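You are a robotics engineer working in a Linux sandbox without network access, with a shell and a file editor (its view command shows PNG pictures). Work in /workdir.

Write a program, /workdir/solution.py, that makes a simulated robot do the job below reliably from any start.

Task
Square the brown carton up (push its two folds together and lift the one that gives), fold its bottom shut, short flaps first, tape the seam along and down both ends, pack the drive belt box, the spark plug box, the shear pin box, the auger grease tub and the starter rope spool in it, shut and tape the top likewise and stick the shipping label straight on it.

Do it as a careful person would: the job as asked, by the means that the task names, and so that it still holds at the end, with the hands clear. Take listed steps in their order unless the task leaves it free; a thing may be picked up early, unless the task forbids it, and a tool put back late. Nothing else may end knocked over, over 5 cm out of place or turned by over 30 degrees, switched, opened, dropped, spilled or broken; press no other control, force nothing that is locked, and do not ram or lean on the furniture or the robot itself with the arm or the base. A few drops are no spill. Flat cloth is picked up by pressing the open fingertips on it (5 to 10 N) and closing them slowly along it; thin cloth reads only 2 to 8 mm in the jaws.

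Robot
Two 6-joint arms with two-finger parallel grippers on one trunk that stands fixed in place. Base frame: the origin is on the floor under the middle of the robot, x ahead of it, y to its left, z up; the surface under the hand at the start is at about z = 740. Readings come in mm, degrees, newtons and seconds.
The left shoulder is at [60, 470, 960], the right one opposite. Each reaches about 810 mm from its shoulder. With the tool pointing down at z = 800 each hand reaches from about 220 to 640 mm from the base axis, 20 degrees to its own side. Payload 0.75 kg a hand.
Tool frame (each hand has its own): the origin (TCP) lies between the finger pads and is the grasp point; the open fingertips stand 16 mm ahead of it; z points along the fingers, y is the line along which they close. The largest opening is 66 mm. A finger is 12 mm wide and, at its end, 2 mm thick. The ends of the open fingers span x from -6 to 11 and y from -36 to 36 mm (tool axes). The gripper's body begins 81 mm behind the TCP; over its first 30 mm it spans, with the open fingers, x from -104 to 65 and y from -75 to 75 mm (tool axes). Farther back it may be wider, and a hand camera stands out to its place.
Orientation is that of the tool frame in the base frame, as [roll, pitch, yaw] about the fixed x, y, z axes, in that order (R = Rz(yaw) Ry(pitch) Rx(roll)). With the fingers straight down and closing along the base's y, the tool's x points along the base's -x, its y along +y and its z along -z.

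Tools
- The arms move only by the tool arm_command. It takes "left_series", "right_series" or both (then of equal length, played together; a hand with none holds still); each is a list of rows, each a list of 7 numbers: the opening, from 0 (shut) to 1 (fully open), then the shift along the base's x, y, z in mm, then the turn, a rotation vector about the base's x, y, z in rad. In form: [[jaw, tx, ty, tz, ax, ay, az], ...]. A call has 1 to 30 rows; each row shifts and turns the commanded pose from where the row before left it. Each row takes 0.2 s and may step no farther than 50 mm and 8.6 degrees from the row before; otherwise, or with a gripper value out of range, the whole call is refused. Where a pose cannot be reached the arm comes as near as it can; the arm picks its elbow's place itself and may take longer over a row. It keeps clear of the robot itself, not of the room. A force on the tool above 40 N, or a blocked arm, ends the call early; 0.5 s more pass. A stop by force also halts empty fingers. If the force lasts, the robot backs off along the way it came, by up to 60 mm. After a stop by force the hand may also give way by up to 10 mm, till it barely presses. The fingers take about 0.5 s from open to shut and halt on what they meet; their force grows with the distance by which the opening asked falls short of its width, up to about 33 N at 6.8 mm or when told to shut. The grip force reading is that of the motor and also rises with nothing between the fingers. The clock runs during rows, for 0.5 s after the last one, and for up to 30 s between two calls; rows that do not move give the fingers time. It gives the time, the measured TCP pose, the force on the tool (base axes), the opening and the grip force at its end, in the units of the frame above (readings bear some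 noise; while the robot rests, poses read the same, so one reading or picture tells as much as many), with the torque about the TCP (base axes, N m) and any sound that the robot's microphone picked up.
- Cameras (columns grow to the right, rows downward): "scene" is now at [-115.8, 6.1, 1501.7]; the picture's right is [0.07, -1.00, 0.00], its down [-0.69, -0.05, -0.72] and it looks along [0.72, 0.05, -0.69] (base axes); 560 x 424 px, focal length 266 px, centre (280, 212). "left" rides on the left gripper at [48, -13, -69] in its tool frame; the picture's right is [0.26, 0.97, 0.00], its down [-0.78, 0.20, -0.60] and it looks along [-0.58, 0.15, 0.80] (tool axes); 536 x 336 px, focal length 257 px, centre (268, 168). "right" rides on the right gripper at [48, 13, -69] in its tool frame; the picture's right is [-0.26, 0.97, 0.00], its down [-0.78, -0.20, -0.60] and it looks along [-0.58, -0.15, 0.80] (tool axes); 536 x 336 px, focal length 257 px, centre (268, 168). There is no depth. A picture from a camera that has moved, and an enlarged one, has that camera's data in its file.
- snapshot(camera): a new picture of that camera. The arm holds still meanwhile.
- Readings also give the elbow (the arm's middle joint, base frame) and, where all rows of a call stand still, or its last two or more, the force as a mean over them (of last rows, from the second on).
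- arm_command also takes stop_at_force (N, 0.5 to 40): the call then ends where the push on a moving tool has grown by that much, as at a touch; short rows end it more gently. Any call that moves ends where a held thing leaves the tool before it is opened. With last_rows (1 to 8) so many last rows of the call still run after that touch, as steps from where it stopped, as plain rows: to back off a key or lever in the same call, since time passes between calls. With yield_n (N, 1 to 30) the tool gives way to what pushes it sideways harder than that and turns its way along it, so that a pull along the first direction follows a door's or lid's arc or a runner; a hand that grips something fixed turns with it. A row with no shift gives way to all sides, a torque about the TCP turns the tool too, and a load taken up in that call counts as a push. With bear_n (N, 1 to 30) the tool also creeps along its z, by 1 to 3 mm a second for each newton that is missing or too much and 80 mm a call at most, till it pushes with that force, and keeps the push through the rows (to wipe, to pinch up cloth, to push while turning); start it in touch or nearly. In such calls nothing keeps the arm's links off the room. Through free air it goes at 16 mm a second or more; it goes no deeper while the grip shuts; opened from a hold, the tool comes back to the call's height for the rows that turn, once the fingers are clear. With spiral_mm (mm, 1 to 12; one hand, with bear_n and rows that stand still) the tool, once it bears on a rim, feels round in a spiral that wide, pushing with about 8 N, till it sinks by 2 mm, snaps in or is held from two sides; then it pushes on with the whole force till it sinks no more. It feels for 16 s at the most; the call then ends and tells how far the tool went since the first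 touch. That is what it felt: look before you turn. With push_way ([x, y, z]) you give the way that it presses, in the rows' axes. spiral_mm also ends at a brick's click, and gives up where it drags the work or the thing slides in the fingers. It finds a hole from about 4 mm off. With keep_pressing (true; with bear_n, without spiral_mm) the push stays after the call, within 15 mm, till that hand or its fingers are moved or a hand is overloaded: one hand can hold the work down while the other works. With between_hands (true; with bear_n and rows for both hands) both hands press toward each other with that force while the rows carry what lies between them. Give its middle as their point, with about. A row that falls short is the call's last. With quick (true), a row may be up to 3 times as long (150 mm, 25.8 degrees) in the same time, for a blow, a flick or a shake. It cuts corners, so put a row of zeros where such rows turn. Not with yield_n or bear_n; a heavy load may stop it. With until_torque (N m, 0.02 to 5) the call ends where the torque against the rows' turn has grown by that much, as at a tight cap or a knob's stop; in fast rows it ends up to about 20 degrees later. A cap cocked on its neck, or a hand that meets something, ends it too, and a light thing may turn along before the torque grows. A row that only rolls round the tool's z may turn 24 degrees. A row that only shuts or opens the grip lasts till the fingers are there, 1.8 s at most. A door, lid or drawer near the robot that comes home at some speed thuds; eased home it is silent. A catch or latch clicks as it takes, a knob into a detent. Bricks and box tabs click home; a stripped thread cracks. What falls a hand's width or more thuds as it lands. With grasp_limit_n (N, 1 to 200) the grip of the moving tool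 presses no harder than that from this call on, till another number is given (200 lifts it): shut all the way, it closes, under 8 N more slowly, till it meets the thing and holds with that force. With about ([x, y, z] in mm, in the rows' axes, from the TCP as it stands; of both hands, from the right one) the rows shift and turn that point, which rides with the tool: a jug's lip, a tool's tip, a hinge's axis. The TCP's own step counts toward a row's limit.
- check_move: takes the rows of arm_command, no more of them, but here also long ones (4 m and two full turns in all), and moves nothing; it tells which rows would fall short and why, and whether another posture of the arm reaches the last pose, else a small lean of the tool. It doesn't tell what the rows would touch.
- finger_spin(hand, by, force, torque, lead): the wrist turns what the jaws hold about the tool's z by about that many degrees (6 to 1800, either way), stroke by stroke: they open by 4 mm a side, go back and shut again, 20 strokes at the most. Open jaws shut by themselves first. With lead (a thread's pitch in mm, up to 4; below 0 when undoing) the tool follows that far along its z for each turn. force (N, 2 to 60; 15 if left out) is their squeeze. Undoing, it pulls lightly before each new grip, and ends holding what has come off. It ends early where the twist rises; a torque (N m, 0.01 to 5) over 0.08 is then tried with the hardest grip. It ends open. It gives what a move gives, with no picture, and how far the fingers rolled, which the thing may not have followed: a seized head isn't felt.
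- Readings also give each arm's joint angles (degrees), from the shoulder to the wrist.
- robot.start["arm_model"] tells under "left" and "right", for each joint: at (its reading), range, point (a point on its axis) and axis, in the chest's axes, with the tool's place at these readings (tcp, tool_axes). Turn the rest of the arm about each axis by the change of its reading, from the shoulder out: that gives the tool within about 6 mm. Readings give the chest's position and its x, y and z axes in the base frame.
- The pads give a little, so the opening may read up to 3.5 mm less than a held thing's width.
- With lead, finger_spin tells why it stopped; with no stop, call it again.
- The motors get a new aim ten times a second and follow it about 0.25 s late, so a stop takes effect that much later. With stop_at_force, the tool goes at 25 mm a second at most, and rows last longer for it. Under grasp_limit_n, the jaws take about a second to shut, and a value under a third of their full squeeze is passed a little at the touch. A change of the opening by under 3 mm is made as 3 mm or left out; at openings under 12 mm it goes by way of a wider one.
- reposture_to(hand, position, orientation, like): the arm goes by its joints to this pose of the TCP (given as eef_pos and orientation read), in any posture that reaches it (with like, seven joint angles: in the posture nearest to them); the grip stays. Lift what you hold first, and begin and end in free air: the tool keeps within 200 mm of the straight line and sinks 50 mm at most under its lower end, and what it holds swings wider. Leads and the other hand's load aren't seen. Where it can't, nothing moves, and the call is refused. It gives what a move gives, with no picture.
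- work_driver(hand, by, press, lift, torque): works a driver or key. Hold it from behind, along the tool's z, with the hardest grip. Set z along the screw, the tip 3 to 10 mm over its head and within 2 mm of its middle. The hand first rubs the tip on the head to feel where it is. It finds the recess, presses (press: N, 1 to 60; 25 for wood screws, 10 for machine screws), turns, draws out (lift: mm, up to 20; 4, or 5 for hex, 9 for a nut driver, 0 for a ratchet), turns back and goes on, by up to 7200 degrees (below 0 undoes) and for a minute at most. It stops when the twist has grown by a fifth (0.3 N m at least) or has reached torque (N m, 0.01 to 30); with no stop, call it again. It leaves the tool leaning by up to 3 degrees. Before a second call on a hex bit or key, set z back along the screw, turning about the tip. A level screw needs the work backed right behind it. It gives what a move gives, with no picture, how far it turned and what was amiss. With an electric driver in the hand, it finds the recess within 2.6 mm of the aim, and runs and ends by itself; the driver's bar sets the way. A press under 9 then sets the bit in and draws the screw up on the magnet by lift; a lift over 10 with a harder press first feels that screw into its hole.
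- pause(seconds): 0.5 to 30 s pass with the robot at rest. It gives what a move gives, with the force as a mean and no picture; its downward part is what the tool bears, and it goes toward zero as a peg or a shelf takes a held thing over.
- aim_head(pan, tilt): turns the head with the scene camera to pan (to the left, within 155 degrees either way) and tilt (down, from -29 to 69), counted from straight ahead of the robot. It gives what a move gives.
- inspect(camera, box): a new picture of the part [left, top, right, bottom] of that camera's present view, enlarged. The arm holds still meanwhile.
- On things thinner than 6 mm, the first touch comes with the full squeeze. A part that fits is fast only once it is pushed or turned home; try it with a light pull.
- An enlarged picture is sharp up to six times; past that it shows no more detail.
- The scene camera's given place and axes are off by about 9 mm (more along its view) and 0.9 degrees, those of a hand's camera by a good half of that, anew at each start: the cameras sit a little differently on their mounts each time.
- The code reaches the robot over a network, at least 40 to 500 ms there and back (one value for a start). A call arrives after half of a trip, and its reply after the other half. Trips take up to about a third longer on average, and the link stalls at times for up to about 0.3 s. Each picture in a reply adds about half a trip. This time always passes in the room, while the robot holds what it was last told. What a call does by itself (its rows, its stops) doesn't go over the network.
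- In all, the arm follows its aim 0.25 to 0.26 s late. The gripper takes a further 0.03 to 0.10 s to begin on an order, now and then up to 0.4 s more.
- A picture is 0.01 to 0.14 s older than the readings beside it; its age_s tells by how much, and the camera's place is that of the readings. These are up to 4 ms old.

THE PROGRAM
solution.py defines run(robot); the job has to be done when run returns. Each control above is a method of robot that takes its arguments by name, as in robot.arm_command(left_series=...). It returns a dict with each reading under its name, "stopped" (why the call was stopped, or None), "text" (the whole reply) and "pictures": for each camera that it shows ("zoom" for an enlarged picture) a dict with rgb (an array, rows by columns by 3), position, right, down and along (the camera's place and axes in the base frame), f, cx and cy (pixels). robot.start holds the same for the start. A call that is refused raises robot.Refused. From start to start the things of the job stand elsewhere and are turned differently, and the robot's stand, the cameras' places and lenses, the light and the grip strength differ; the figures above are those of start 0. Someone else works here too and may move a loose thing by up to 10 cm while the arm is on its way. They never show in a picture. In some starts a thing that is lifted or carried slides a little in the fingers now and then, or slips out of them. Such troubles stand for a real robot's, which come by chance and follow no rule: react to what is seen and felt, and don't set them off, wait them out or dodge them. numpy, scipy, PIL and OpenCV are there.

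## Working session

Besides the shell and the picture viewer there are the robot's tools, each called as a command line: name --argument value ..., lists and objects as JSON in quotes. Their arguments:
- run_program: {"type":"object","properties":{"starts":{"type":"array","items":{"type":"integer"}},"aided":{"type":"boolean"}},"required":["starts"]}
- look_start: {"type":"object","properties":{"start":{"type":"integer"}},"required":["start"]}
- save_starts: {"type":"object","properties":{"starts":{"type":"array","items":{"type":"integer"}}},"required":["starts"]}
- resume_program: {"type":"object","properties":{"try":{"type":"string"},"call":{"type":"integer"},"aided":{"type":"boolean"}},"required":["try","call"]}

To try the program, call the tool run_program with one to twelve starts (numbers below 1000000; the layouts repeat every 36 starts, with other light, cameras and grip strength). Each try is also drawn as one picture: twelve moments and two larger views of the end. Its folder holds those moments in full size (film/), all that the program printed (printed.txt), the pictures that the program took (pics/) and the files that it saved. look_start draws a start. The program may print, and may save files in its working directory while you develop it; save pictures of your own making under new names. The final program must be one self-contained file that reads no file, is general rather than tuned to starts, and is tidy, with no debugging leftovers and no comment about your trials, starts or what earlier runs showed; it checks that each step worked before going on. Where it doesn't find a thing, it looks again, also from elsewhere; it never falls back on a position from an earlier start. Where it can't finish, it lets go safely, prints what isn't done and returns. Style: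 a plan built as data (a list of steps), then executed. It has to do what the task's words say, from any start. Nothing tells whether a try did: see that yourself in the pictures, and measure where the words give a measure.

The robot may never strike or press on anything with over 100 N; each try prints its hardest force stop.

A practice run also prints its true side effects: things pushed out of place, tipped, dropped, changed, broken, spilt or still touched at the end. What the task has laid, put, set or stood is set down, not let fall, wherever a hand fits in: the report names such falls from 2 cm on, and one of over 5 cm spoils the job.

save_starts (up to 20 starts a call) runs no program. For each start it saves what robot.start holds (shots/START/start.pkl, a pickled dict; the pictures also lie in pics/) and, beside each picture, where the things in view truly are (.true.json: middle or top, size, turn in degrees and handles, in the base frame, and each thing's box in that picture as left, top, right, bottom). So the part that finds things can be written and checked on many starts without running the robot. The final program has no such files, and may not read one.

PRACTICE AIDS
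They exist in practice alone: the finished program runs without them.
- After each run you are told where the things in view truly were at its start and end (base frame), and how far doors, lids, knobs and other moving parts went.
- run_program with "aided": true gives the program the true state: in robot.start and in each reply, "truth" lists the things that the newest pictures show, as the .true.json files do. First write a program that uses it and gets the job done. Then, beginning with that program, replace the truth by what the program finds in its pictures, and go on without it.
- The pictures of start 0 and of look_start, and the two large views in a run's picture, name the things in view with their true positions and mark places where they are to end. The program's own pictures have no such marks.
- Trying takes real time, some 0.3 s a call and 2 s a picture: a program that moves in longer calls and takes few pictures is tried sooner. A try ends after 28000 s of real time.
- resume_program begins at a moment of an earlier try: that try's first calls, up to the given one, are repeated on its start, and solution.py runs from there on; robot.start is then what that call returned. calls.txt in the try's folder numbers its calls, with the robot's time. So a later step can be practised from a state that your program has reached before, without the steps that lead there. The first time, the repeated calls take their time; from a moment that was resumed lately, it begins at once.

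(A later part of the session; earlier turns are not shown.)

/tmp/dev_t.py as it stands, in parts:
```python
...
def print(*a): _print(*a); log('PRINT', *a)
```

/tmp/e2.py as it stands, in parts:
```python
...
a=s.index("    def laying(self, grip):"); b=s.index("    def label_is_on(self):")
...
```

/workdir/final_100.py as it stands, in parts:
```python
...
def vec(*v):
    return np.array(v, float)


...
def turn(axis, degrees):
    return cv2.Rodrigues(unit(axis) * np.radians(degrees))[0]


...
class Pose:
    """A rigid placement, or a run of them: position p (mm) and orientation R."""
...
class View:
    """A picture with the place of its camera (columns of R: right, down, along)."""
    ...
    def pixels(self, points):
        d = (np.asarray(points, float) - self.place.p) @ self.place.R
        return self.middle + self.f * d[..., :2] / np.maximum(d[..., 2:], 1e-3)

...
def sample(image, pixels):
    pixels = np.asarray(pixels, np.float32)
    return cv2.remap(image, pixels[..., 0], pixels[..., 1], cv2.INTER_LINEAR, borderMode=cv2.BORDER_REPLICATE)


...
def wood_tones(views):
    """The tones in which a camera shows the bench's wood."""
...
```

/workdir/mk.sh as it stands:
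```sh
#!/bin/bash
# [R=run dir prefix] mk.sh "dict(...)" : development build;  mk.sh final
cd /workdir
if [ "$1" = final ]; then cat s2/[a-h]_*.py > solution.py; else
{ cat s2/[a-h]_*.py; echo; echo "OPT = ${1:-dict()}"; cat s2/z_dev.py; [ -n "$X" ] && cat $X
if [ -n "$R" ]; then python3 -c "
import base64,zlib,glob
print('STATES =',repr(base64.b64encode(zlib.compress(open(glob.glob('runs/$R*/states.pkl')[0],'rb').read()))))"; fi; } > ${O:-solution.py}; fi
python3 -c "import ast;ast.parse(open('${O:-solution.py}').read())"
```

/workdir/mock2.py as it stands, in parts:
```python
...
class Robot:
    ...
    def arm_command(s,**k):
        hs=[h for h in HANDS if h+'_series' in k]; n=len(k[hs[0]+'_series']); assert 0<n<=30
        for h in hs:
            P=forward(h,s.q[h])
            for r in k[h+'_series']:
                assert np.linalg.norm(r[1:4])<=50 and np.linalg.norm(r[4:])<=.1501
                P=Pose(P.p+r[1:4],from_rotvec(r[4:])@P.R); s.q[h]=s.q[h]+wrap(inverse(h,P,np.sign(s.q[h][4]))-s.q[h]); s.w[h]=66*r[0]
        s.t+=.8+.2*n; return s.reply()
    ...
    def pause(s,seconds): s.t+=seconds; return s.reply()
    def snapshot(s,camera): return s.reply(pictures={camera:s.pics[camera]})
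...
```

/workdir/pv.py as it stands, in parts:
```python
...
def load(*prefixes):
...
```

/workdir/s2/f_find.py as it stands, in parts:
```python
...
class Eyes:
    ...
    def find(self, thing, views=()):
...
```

```bash
cd /workdir; python3 - <<'E'
import glob,json
from PIL import Image, ImageDraw
L=[(234,'301'),(234,'302'),(234,'311'),(234,'330'),(234,'334'),(241,'211'),(241,'213'),(241,'225'),(241,'226'),(241,'241'),(243,'325'),(243,'328'),(243,'337'),(243,'338'),(243,'354')]
w,h=330,250
W=Image.new('RGB',(w*5,h*3))
for i,(s,n) in enumerate(L):
    im=Image.open(f'runs/100_start{s}/pics/{n}_zoom.png').convert('RGB').resize((w,h),Image.LANCZOS); ImageDraw.Draw(im).text((2,2),f'{s} #{n}',fill=(255,0,255)); W.paste(im,(w*(i%5),h*(i//5)))
W.save('/tmp/a.png')
E
sed -n 305,328p runs/100_start234/calls.txt | tr '\n' ';'; echo; sed -n 209,222p runs/100_start241/calls.txt | tr '\n' ';'; echo; sed -n 322,336p runs/100_start243/calls.txt | tr '\n' ';'
```

```text
305 539.3 s arm_command;306 541.9 s arm_command;307 541.9 s snapshot;308 544.2 s arm_command;309 547.2 s arm_command;310 547.3 s snapshot;311 550.3 s arm_command;312 551.4 s arm_command;313 551.4 s snapshot;314 552.5 s arm_command;315 555.2 s arm_command;316 555.3 s snapshot;317 557.9 s arm_command;318 560.5 s arm_command;319 560.5 s snapshot;320 563.0 s arm_command;321 564.0 s arm_command;322 564.1 s snapshot;323 565.1 s arm_command;324 566.8 s arm_command;325 566.8 s snapshot;326 568.3 s arm_command;327 570.5 s arm_command;328 570.6 s snapshot;
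209 390.8 s arm_command;210 390.9 s snapshot;211 394.3 s arm_command;212 396.8 s arm_command;213 396.8 s snapshot;214 399.1 s arm_command;215 402.2 s arm_command;216 402.3 s snapshot;217 405.4 s arm_command;218 406.5 s arm_command;219 406.6 s snapshot;220 407.7 s arm_command;221 411.4 s arm_command;222 411.5 s snapshot;
322 610.0 s arm_command;323 610.3 s inspect;324 611.5 s arm_command;325 613.7 s arm_command;326 615.3 s arm_command;327 617.1 s arm_command;328 619.1 s arm_command;329 621.0 s arm_command;330 622.9 s arm_command;331 624.5 s arm_command;332 628.7 s arm_command;333 632.5 s arm_command;334 634.1 s arm_command;335 636.5 s arm_command;336 639.5 s arm_command;
```

View /tmp/a.png

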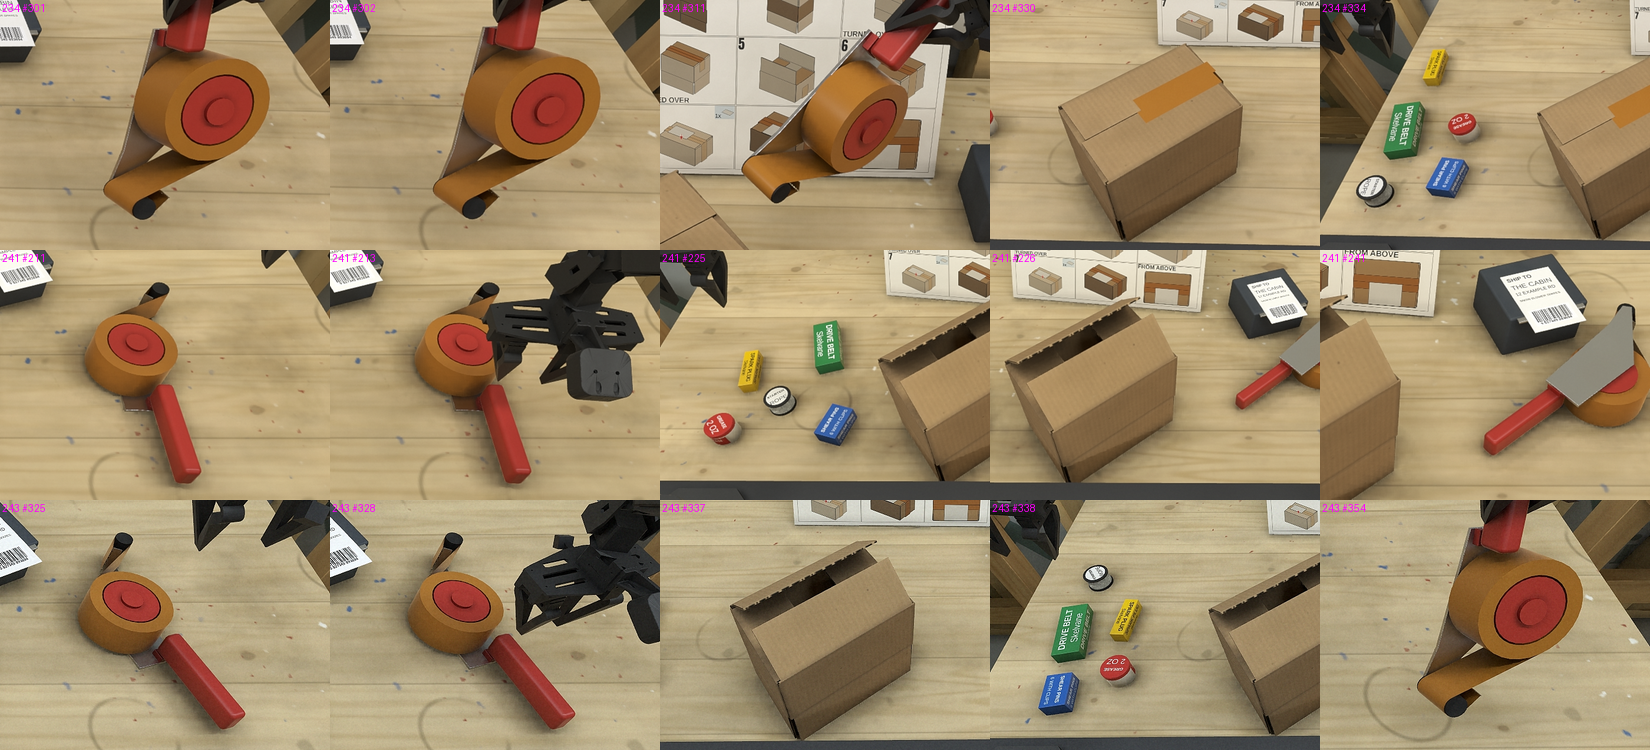

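```bash
cd /workdir; python3 - <<'E'
import glob,json
from PIL import Image, ImageDraw
W=Image.new('RGB',(560*3,424))
W.paste(Image.open('runs/100_start234/pics/333_zoom.png').convert('RGB'),(0,0))
W.paste(Image.open('runs/100_start234/pics/336_zoom.png').convert('RGB'),(560,0))
W.paste(Image.open('runs/100_start241/pics/230_zoom.png').convert('RGB'),(1120,0))
W.save('/tmp/a.png')
E
python3 - <<'E'
for s in (234,241,243):
    L=[l.split() for l in open(f'/workdir/runs/100_start{s}/calls.txt')]
    k=''.join({'arm_command':'a','inspect':'z','snapshot':'S','pause':'p'}.get(l[3],'?') for l in L)
    i=k.rfind('p',0,k.find('zzzzz',150) if s!=243 else 330)
    print(s,' '.join(f"{l[0]}{c}@{l[1]}" for l,c in list(zip(L,k))[i+1:i+(62 if s==234 else 34)]))
E
```

```text
234 237a@419.6 238a@424.0 239z@424.1 240a@430.1 241a@430.9 242z@430.9 243a@432.3 244a@433.1 245a@433.9 246a@438.2 247a@439.8 248a@443.4 249z@443.5 250z@444.6 251a@450.6 252z@450.7 253a@452.6 254a@454.2 255a@455.5 256a@460.1 257a@461.5 258a@462.9 259a@468.5 260z@468.5 261z@468.8 262a@471.3 263a@472.1 264a@472.9 265z@472.9 266a@475.5 267a@476.8 268a@478.2 269a@480.8 270z@480.9 271a@481.8 272a@483.9 273a@485.2 274a@486.8 275a@488.6 276a@490.1 277a@491.9 278a@493.3 279a@497.3 280a@500.8 281a@502.4 282a@504.4 283a@507.2 284a@508.4 285a@509.8 286a@512.2 287z@512.3 288z@513.8 289z@513.9 290z@514.0 291z@514.4 292z@514.5 293z@514.6 294a@518.2 295S@518.3 296a@521.5 297a@524.7
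241 167a@312.9 168a@317.4 169z@317.4 170a@323.5 171z@323.6 172a@325.0 173a@329.4 174a@331.0 175a@334.7 176z@334.8 177z@336.3 178a@342.0 179z@342.1 180a@344.0 181a@345.6 182a@346.9 183a@351.5 184a@352.9 185a@354.3 186a@355.3 187a@356.7 188a@361.9 189z@362.0 190z@363.1 191z@363.2 192z@363.4 193z@363.9 194z@364.0 195z@364.1 196a@368.0 197S@368.1 198a@371.3 199a@374.5
243 270a@506.8 271a@511.4 272z@511.7 273a@517.9 274a@519.0 275a@520.1 276a@521.1 277z@521.3 278a@523.0 279a@524.0 280a@528.6 281a@530.5 282a@534.3 283z@534.6 284z@536.3 285a@542.1 286a@543.1 287z@543.4 288a@545.5 289a@547.3 290a@548.9 291a@553.9 292a@555.5 293a@557.1 294a@562.5 295z@562.7 296z@564.0 297z@564.4 298z@564.9 299z@566.1 300a@571.8 301z@572.1 302a@574.4
```

View /tmp/a.png

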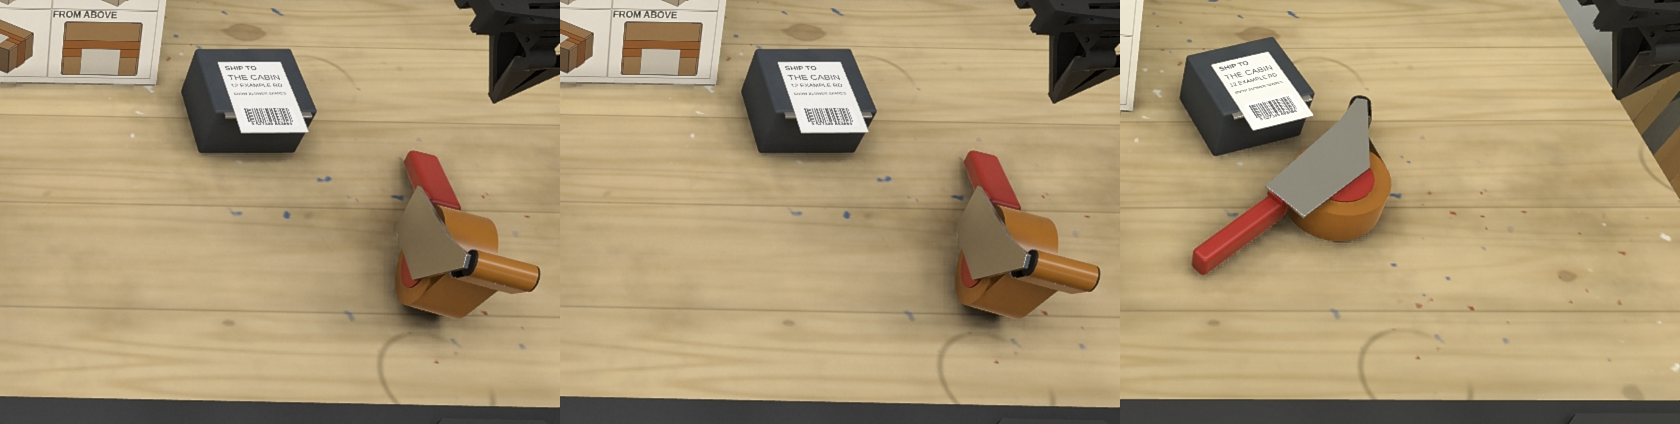

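```bash
cd /workdir; cat > solution.py <<'E'
import numpy as np
def run(robot):
    def show(tag, r):
        t = {x['name']: x for x in robot.snapshot(camera='scene').get('truth', [])}.get('red tape gun', {})
        p = np.array(r['right_eef_pos'])
        print(tag, 't%.1f' % r['clock'], 'w', r['right_width'], 'grip', r['right_finger_force'], 'F', r['right_contact_force'], 'p', p.round(), 'gun-p', (np.array(t['centre']) - p).round() if t else None, r.get('stopped'), r.get('heard'))
    show('start', robot.start)
    show('pause', robot.pause(seconds=3))
    show('pause', robot.pause(seconds=3))
    show('up', robot.arm_command(right_series=[[0, 0, 0, 20, 0, 0, 0]] * 4))
    show('pause', robot.pause(seconds=3))
    show('fast', robot.arm_command(right_series=[[0, 0, -28, 28, 0, 0, 0]] * 2))
    show('fast', robot.arm_command(right_series=[[0, 0, 40, 0, 0, 0, 0]] * 2 + [[0, 0, -40, 0, 0, 0, 0]] * 2))
    show('pause', robot.pause(seconds=3))
E
```

```text
(no output)
```

resume_program --try "100_start241" --call 185 --aided true

```text
start 241: the program ran to its end; ended at 373 s after 15 calls; force stops 0; side effects: none; picture: runs/101_start241/film.png
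truly, at the start (base frame, mm): drive belt box middle [506.0, 413.0, 753.0], turned -163.0 degrees; brown carton inside top [280.0, 125.0, 818.0], turned -64.0 degrees; spark plug box middle [354.0, 330.0, 752.0], turned -163.0 degrees; shear pin box middle [258.0, 322.0, 754.0], turned -16.0 degrees; auger grease tub middle [530.0, 243.0, 758.0], turned -173.0 degrees; starter rope spool middle [373.0, 468.0, 755.0], turned -52.0 degrees; shipping label middle [581.0, -237.0, 815.0], turned -72.0 degrees; brown carton back bottom flap middle [305.0, -29.0, 751.0], turned to 0.0 degrees (shut 90.0, open 0.0); brown carton back wall middle [385.0, 9.0, 751.0], turned to 178.0 degrees (shut 90.0, open 0.0); brown carton front bottom flap middle [240.0, 106.0, 742.0], turned to 0.0 degrees (shut 90.0, open 0.0); brown carton left bottom flap middle [228.0, 139.0, 748.0], turned to 0.0 degrees (shut 90.0, open 0.0); brown carton left wall middle [305.0, 176.0, 748.0], turned to 2.0 degrees (shut 90.0, open 0.0); brown carton back top flap middle [465.0, 48.0, 751.0], turned to 0.0 degrees (shut 90.0, open 0.0); brown carton front top flap middle [400.0, 183.0, 742.0], turned to 0.0 degrees (shut 90.0, open 0.0); brown carton left top flap middle [381.0, 213.0, 748.0], turned to 0.0 degrees (shut 90.0, open 0.0); label feeder middle [605.0, -229.0, 777.0], turned -72.0 degrees
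truly, at the end (base frame, mm): brown carton middle [406.0, 150.0, 866.0], turned 128.0 degrees; drive belt box middle [506.0, 413.0, 753.0], turned -163.0 degrees; spark plug box middle [445.0, 550.0, 752.0], turned -168.0 degrees; shear pin box middle [322.0, 352.0, 754.0], turned -16.0 degrees; auger grease tub middle [309.0, 548.0, 758.0], turned -138.0 degrees; starter rope spool middle [373.0, 468.0, 755.0], turned -52.0 degrees; shipping label middle [581.0, -237.0, 815.0], turned -72.0 degrees; brown carton right bottom flap middle [297.0, 163.0, 913.0], turned to 89.6 degrees (shut 90.0, open 0.0); brown carton right wall middle [275.0, 194.0, 866.0], turned to 87.4 degrees (shut 90.0, open 0.0); brown carton front bottom flap middle [383.0, 132.0, 942.0], turned to 49.1 degrees (shut 90.0, open 0.0); red tape gun middle [449.0, -278.0, 767.0], turned -53.0 degrees; brown carton right top flap middle [275.0, 194.0, 782.0], turned to -0.0 degrees (shut 90.0, open 0.0); brown carton back bottom flap middle [303.0, 79.0, 942.0], turned to 49.0 degrees (shut 90.0, open 0.0); label feeder middle [605.0, -229.0, 777.0], turned -72.0 degrees; brown carton front top flap middle [405.0, 149.0, 778.0], turned to 1.2 degrees (shut 90.0, open 0.0); brown carton left bottom flap middle [389.0, 48.0, 914.0], turned to 88.7 degrees (shut 90.0, open 0.0)
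truly, parts that move: brown carton back bottom flap turns from 90 (shut) to 0 (open) degrees: 0 at the start, -40.3 to 86.3 on the way, 49 at the end; brown carton back wall turns from 90 (shut) to 0 (open) degrees: 178 at the start, 45 to 178 on the way, 92.6 at the end; brown carton front bottom flap turns from 90 (shut) to 0 (open) degrees: 0 at the start, -39.5 to 87.2 on the way, 49.1 at the end; brown carton left bottom flap turns from 90 (shut) to 0 (open) degrees: 0 at the start, 0 to 143.6 on the way, 88.7 at the end; brown carton left wall turns from 90 (shut) to 0 (open) degrees: 2 at the start, 2 to 135 on the way, 87.4 at the end; brown carton back top flap turns from 90 (shut) to 0 (open) degrees: 0 at the start, -1.3 to 3.4 on the way, -0.9 at the end; brown carton front top flap turns from 90 (shut) to 0 (open) degrees: 0 at the start, -1.4 to 2.4 on the way, 1.2 at the end; brown carton left top flap turns from 90 (shut) to 0 (open) degrees: 0 at the start, 0 to 0 on the way, 0 at the end
start t354.3 w 22.1 grip 0.0 F [0.4, 0.0, -2.1] p [ 437. -417. 1020.] gun-p [  16.   47. -204.] None None
pause t358.0 w 0.0 grip 25.5 F [2.6, -0.8, 0.0] p [ 437. -416. 1024.] gun-p [  12.  138. -257.] None None
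pause t361.7 w 0.0 grip 25.9 F [3.3, -0.9, -0.8] p [ 437. -416. 1024.] gun-p [  12.  138. -258.] None None
up t363.0 w 0.0 grip 25.7 F [-2.8, 0.0, -1.6] p [ 437. -416. 1027.] gun-p [  12.  138. -260.] stopped in row 1 (right hand): the held thing left the tool; the commanded pose is now the measured one None
pause t366.7 w 0.0 grip 26.4 F [1.0, -0.7, 1.2] p [ 438. -416. 1027.] gun-p [  12.  138. -260.] None None
fast t367.8 w 0.0 grip 25.3 F [-1.3, 0.2, -3.5] p [ 438. -457. 1063.] gun-p [  11.  179. -296.] None None
fast t369.3 w 0.0 grip 25.5 F [4.3, 0.3, 1.4] p [ 441. -456. 1067.] gun-p [   8.  178. -300.] None None
pause t373.0 w 0.0 grip 25.7 F [1.4, 0.3, 0.4] p [ 440. -458. 1067.] gun-p [   8.  180. -300.] None None
```

```bash
cd /workdir; cat > _t.py <<'E'
import pickle,glob
for d in sorted(glob.glob('runs/09[3-6]_start*'))[-9:]:
    try: H=pickle.load(open(d+'/hist.pkl','rb'))
    except Exception: continue
    rows=[(n,r['right_width'],r['right_finger_force']) for n,name,tag,r in H if tag=='take the tape gun' and name=='arm_command' and r['right_width']<30]
    print(d[5:],' '.join(f'{w:.1f}/{f:.0f}' for n,w,f in rows[:12]))
print()
for d in sorted(glob.glob('runs/0[7-9]*_start*')):
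    try: H=pickle.load(open(d+'/hist.pkl','rb'))
    except Exception: continue
    for i,(n,name,tag,r) in enumerate(H):
        if 'left the tool' in str(r.get('stopped')):
            h='right' if 'right hand' in r['stopped'] else 'left'
            print(d[5:],tag[:24],r['stopped'][:18],' '.join(f"{q['clock']:.1f}:{q[h+'_width']:.1f}/{q[h+'_finger_force']:.0f}" for _,_,_,q in H[i-3:i+3] if h+'_width' in q))
E
python3 _t.py | cut -c1-190
```

```text
094_start37 
095_start110 21.7/33 21.8/13 21.8/14 21.7/32 21.7/32 21.7/32 21.7/33 22.0/14 21.8/13 21.7/32 21.7/33 21.7/32
095_start115 22.0/21 22.0/13 22.0/13 21.6/21 21.6/21 21.6/21 21.6/21 22.0/12 22.0/13 21.6/21 21.6/21 21.6/21
095_start116 21.6/33 21.9/14 21.9/13 21.6/32 21.6/32 21.6/32 21.6/33 21.9/14 21.9/14 21.6/32 21.6/32 21.6/33
095_start118 22.0/25 22.0/12 22.0/12 21.7/25 21.7/24 21.7/25 21.7/25 22.0/13 22.0/13 21.7/25 21.7/25 21.7/25
096_start121 21.8/29 22.0/13 22.0/12 21.8/28 21.8/29 21.8/28 21.8/29 22.0/12 22.0/12 21.8/29 21.8/29 21.8/28
096_start122 21.6/33 21.9/14 21.9/14 21.6/32 21.6/32 21.6/33 21.6/32 21.9/14 21.9/14 21.6/32 21.6/33 21.6/32
096_start123 21.7/34 22.0/14 21.8/14 21.7/32 21.7/32 21.7/33 21.7/33 22.0/14 21.8/14 21.7/32 21.7/32 21.7/32
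096_start124 21.8/22 21.8/12 21.8/11 21.8/22 21.8/22 21.8/22 21.8/22 21.8/11 21.8/11 21.8/21 21.8/22 21.8/21

079_start3 make room for the carton stopped in row 4 ( 113.2:56.4/0 114.4:56.4/0 116.2:25.0/32 118.1:0.0/23 119.5:0.0/22 121.8:0.0/23
095_start118 slide the carton into re stopped in row 15  521.8:21.7/24 525.5:0.0/19 527.1:0.0/19 532.5:0.0/20
098_start167 make room for the carton stopped in row 4 ( 95.6:65.9/0 97.0:65.9/0 98.8:46.8/21 101.2:0.0/16 102.8:0.0/16 104.2:0.0/16
```

```bash
cd /workdir; cp final_100.py solution.py; cat > _t.py <<'E'
from lk import *
import json
def load(s,n):
    j=json.load(open(f'runs/100_start{s}/pics/{n}.json')); j['rgb']=cv2.imread(f'runs/100_start{s}/pics/{n}.png')[...,::-1].copy(); return j
def view(s,n):
    wood=wood_tones([View(load(s,f'{k:03d}_zoom'),np.zeros(3)) for k in range(4,12)])
    return View(load(s,n),wood)
if __name__=='__main__':
  v=view(241,'241_zoom'); R=turn(Z,-53)@turn(X,180); P=Pose(vec(449,-278,767)+R@vec(141.5,-50.5,0),R)
  out=[]
  for z in (-28,0):
    G=np.moveaxis(np.indices((330,170,1)),0,-1)[:,:,0]+vec(-305,-35,z)
    im=cv2.resize(np.ascontiguousarray(sample(v.rgb,v.pixels(P@G)).transpose(1,0,2)),None,fx=2,fy=2)
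    for x in range(-300,21,50): cv2.line(im,(2*(x+305),0),(2*(x+305),340),(0,0,255),1)
    for y in (0,50,100): cv2.line(im,(0,2*(y+35)),(660,2*(y+35)),(0,0,255),1)
    out.append(im)
  cv2.imwrite('/tmp/a.png',np.hstack(out)[...,::-1])
  print('plate tones',sample(v.tones,v.pixels(P@np.array([[-150,20,-28],[-100,20,-28],[-40,5,-28]]))[None])[0].round(2).tolist())
E
cp _t.py gv.py; python3 _t.py
```

```text
plate tones [[-0.27000001072883606, 0.009999999776482582, 0.019999999552965164], [-0.18000000715255737, -0.10000000149011612, -0.1899999976158142], [-0.5099999904632568, 0.029999999329447746, 0.029999999329447746]]
```

View /tmp/a.png

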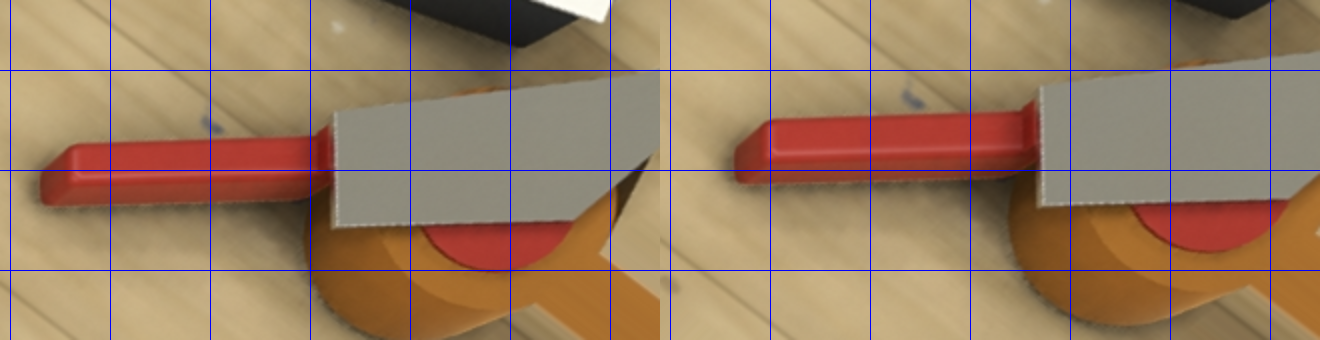

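```bash
cd /workdir && wc -l s2/*.py && cat mk.sh && cat ed.py && cat s2/a_kin.py
```

```text
   275 s2/a_kin.py
   295 s2/b_rig.py
   400 s2/c_sight.py
   211 s2/d_things.py
    80 s2/e_eyes.py
   220 s2/f_find.py
   774 s2/g_job.py
    90 s2/h_plan.py
   167 s2/z_dev.py
  2512 total
#!/bin/bash
# [R=run dir prefix] mk.sh "dict(...)" : development build;  mk.sh final
cd /workdir
if [ "$1" = final ]; then cat s2/[a-h]_*.py > solution.py; else
{ cat s2/[a-h]_*.py; echo; echo "OPT = ${1:-dict()}"; cat s2/z_dev.py; [ -n "$X" ] && cat $X
if [ -n "$R" ]; then python3 -c "
import base64,zlib,glob
print('STATES =',repr(base64.b64encode(zlib.compress(open(glob.glob('runs/$R*/states.pkl')[0],'rb').read()))))"; fi; } > ${O:-solution.py}; fi
python3 -c "import ast;ast.parse(open('${O:-solution.py}').read())"
def sub(f,a,b):
    f=f if '/' in f or f.endswith('.py') else __import__('glob').glob(f'/workdir/s2/{f}_*.py')[0]
    s=open(f).read(); assert s.count(a)==1,(f,a,s.count(a)); open(f,'w').write(s.replace(a,b))
"""Sets up a flat carton, tapes its bottom, packs it, tapes its top and labels it, with two arms."""

import itertools
from collections import namedtuple
from contextlib import suppress
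from functools import cached_property

import cv2
import numpy as np
from scipy.optimize import least_squares
from scipy.spatial.transform import Rotation

X, Y, Z = np.eye(3)
HANDS = ('left', 'right')
OTHER = {'left': 'right', 'right': 'left'}
TABLE = 740.0
TIP = 16.0
OPENING = 66.0


class Stuck(Exception):
    """A step cannot be done or did not work."""


# ---------------------------------------------------------------- geometry

def vec(*v):
    return np.array(v, float)


def length(v):
    return np.linalg.norm(v, axis=-1)


def unit(v):
    return np.asarray(v, float) / length(v)


def cos(degrees):
    return np.cos(np.radians(degrees))


def sin(degrees):
    return np.sin(np.radians(degrees))


def rotvec(R):
    return Rotation.from_matrix(R).as_rotvec()


def from_rotvec(v):
    return Rotation.from_rotvec(v).as_matrix()


def turn(axis, degrees):
    return cv2.Rodrigues(unit(axis) * np.radians(degrees))[0]


def heading(degrees):
    return vec(cos(degrees), sin(degrees), 0)


def azimuth(v):
    return np.degrees(np.arctan2(v[..., 1], v[..., 0]))


def wrap(a, period=360.0):
    return (a + period / 2) % period - period / 2


def axes(z, y):
    """Tool orientation with the fingers along z, closing (as nearly as can be) along y."""
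    z = unit(z)
    y = unit(y - z * (y @ z))
    return np.column_stack([np.cross(y, z), y, z])


def leaning(way, degrees):
    """The direction that points down and, by so many degrees, along a level way."""
    return way * sin(degrees) - Z * cos(degrees)


class Pose:
    """A rigid placement, or a run of them: position p (mm) and orientation R."""

    def __init__(self, p, R=np.eye(3)):
        self.p, self.R = np.array(p, float), np.array(R, float)

    def __matmul__(self, other):
        if isinstance(other, Pose):
            return Pose(self @ other.p, self.R @ other.R)
        return self.p + np.asarray(other, float) @ self.R.T

    def __getitem__(self, i):
        return Pose(self.p[i], self.R[i])

    @property
    def yaw(self):
        return azimuth(self.R[:, 0])

    def inv(self):
        return Pose(-self.R.T @ self.p, self.R.T)

    def shifted(self, d):
        return Pose(self.p + d, self.R)

    def turned(self, axis, degrees, about=None):
        about = self.p if about is None else about
        Q = turn(axis, degrees)
        return Pose(about + Q @ (self.p - about), Q @ self.R)

    def toward(self, other, t):
        t = np.asarray(t, float)[..., None]
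        return Pose(self.p + t * (other.p - self.p), from_rotvec(t * rotvec(other.R @ self.R.T)) @ self.R)

    def gap(self, other):
        """Millimetres and degrees to another pose."""
        cosine = (np.sum(self.R * other.R) - 1) / 2
        return length(other.p - self.p), np.degrees(np.arccos(np.clip(cosine, -1, 1)))

    def backed(self, distance):
        return self.shifted(-distance * self.R[:, 2])

    def rolled(self, degrees=180):
        return self.turned(self.R[:, 2], degrees)


def level(x, y, z, yaw):
    return Pose([x, y, z], turn(Z, yaw))


def tip_pose(point, R):
    """Tool pose that puts the middle of the fingertips at a point."""
    return Pose(point, R).backed(TIP)


def subdivide(paths, step, turn_step):
    """Runs of poses, a small step apart, that take the hands through their waypoints together."""
    runs = {h: [p[0].toward(p[0], [0])] for h, p in paths.items()}
    for i in range(1, max(map(len, paths.values()))):
        legs = {h: (p[min(i, len(p)) - 1], p[min(i, len(p) - 1)]) for h, p in paths.items()}
        n = max(1, int(np.ceil(max(max(vec(*a.gap(b)) / [step, turn_step]) for a, b in legs.values()) - 1e-3)))
        for h, (a, b) in legs.items():
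            runs[h].append(a.toward(b, np.arange(1, n + 1) / n))
    return {h: Pose(np.concatenate([r.p for r in run]), np.concatenate([r.R for r in run])) for h, run in runs.items()}


# ---------------------------------------------------------------- arm kinematics

SHOULDER = {'left': vec(60, 470, 960), 'right': vec(60, -470, 960)}
MIRROR = {'left': vec(-1, 1, 1, -1, 1, -1), 'right': np.ones(6)}
UPPER, UPPER_LEAN, FORE, HAND = 305.85, 11.227, 300.0, 199.7
JOINT_LOW = vec(-175, -104, UPPER_LEAN + 6, -175, -105, -175)
JOINT_HIGH = vec(175, 70, 178, 175, 126, 175)
WRIST_TO_TOOL = np.array([[0, 0, 1.0], [0, 1, 0], [-1, 0, 0]])


def about_axis(i, degrees):
    j, k = (i + 1) % 3, (i + 2) % 3
    R = np.zeros(np.shape(degrees) + (3, 3))
    R[..., i, i] = 1
    R[..., j, j] = R[..., k, k] = cos(degrees)
    R[..., k, j], R[..., j, k] = sin(degrees), -sin(degrees)
    return R


def limbs(hand, joints):
    """Tool pose, elbow and wrist for six joint angles, or for a run of them."""
    q = (joints * MIRROR[hand]).T
    waist = about_axis(2, q[0])
    elbow = SHOULDER[hand] + (waist @ about_axis(1, q[1] + UPPER_LEAN))[..., 2] * UPPER
    fore = waist @ about_axis(1, q[1] + q[2] - 90)
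    wrist = elbow + fore[..., 0] * FORE
    R = fore @ about_axis(0, q[3]) @ about_axis(1, q[4]) @ about_axis(0, q[5]) @ WRIST_TO_TOOL
    return Pose(wrist + HAND * R[..., 2], R), elbow, wrist


def forward(hand, joints):
    return limbs(hand, joints)[0]


def inverse(hand, pose, bend):
    """Elbow-up joint angles with the wrist bent one way (1) or the other (-1); the arm stretches where it is too short."""
    w = pose.p - HAND * pose.R[..., 2] - SHOULDER[hand]
    d = length(w)

    def corner(a, b, opposite):
        return np.degrees(np.arccos(np.clip((a * a + b * b - opposite * opposite) / (2 * a * b), -1, 1)))

    q0 = azimuth(w)
    q1 = np.degrees(np.arccos(w[..., 2] / d)) - corner(UPPER, d, FORE) - UPPER_LEAN
    q2 = 180 - corner(UPPER, FORE, d) + UPPER_LEAN
    M = about_axis(1, 90 - q1 - q2) @ about_axis(2, -q0) @ pose.R @ WRIST_TO_TOOL.T
    q3 = np.arctan2(bend * M[..., 1, 0], -bend * M[..., 2, 0])
    q4 = bend * np.arccos(np.clip(M[..., 0, 0], -1, 1))
    q5 = np.arctan2(bend * M[..., 0, 1], bend * M[..., 0, 2])
    return np.stack([q0, q1, q2, *np.degrees([q3, q4, q5])], -1) * MIRROR[hand]


def follow(hand, run, bend):
    """Joint angles along a run of poses, without jumps of a whole turn."""
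    return np.degrees(np.unwrap(np.radians(inverse(hand, run, bend)), axis=0))


def slack(q):
    """Degrees left to the nearest joint limit or to the outstretched elbow."""
    return min((q - JOINT_LOW).min(), (JOINT_HIGH - q).min())


# ---------------------------------------------------------------- keeping clear

def grid(*values):
    return np.array(list(itertools.product(*values)), float)


# The gripper behind the fingers as balls (x, y, z, radius) in the tool's axes.
GRIPPER = np.vstack([grid((-18, 18), (-40, -15, 15, 40), (-91, -101), [10]),
                     grid((-12, 12), (-65, 65), (-91, -101), [10]),
                     grid((-94, -70, -45), (-12, 12), (-93, -105), [10]),
                     [[50, 0, -82, 16], [0, 0, -135, 33], [0, 0, -170, 36], [0, 0, -200, 40]]])
FINGER = grid((4, 18, 32, 46, 60, 75), (-1, 1), (-1, 1))
LINK_BALLS = 8


def placed(run, balls):
    """Balls given in the tool's axes, at each pose of a run."""
    middles = run.p[..., None, :] + balls[:, :3] @ np.swapaxes(run.R, -1, -2)
    return np.concatenate([middles, np.broadcast_to(balls[:, 3:], (*middles.shape[:-1], 1))], -1)


def arm_balls(hand, joints, width):
    """Balls that cover the fingers and the rest of an arm, at each posture of a run."""
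    run, elbow, wrist = limbs(hand, np.atleast_2d(joints))
    back, across, side = FINGER.T
    fingers = np.c_[across * (3 + 0.42 * np.minimum(back, 60)), side * (width / 2 + 0.445 * np.minimum(back, 70) - 1),
                    TIP - back, np.full(len(back), 3)]
    links = np.stack([elbow + t * (wrist - elbow) for t in np.linspace(0, 1, LINK_BALLS)], 1)
    links = np.concatenate([links, np.full((*links.shape[:2], 1), 34)], -1)
    return placed(run, fingers), np.concatenate([placed(run, GRIPPER), links], 1)


CORNERS = grid((-1, 1), (-1, 1), (-1, 1))


class Block:
    """A box-shaped obstacle."""

    def __init__(self, pose, size):
        self.pose, self.half = pose, vec(*size) / 2

    def corners(self):
        return self.pose @ (CORNERS * self.half)

    def distance(self, points):
        d = np.abs((points - self.pose.p) @ self.pose.R) - self.half
        return length(np.maximum(d, 0)) + np.minimum(d.max(-1), 0)


def clearance(balls, blocks):
    """For each posture of a run, the least room between its balls and some blocks."""
    room = np.full(len(balls), 999.0)
    for block in blocks:
        room = np.minimum(room, (block.distance(balls[..., :3]) - balls[..., 3]).min(1))
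    return room


def between(balls, others):
    """For each posture of a run, the least room between the balls of two arms."""
    apart = length(balls[:, :, None, :3] - others[:, None, :, :3])
    return (apart - balls[:, :, None, 3] - others[:, None, :, 3]).min((1, 2))


BENCH = Block(Pose([400, 0, TABLE - 100]), (2000, 3000, 200))
STAND = Block(Pose([-113, 0, 740]), (600, 1600, 204))
SHOULDERS = {hand: Block(Pose(p - 70 * Z), (130, 130, 240)) for hand, p in SHOULDER.items()}
```

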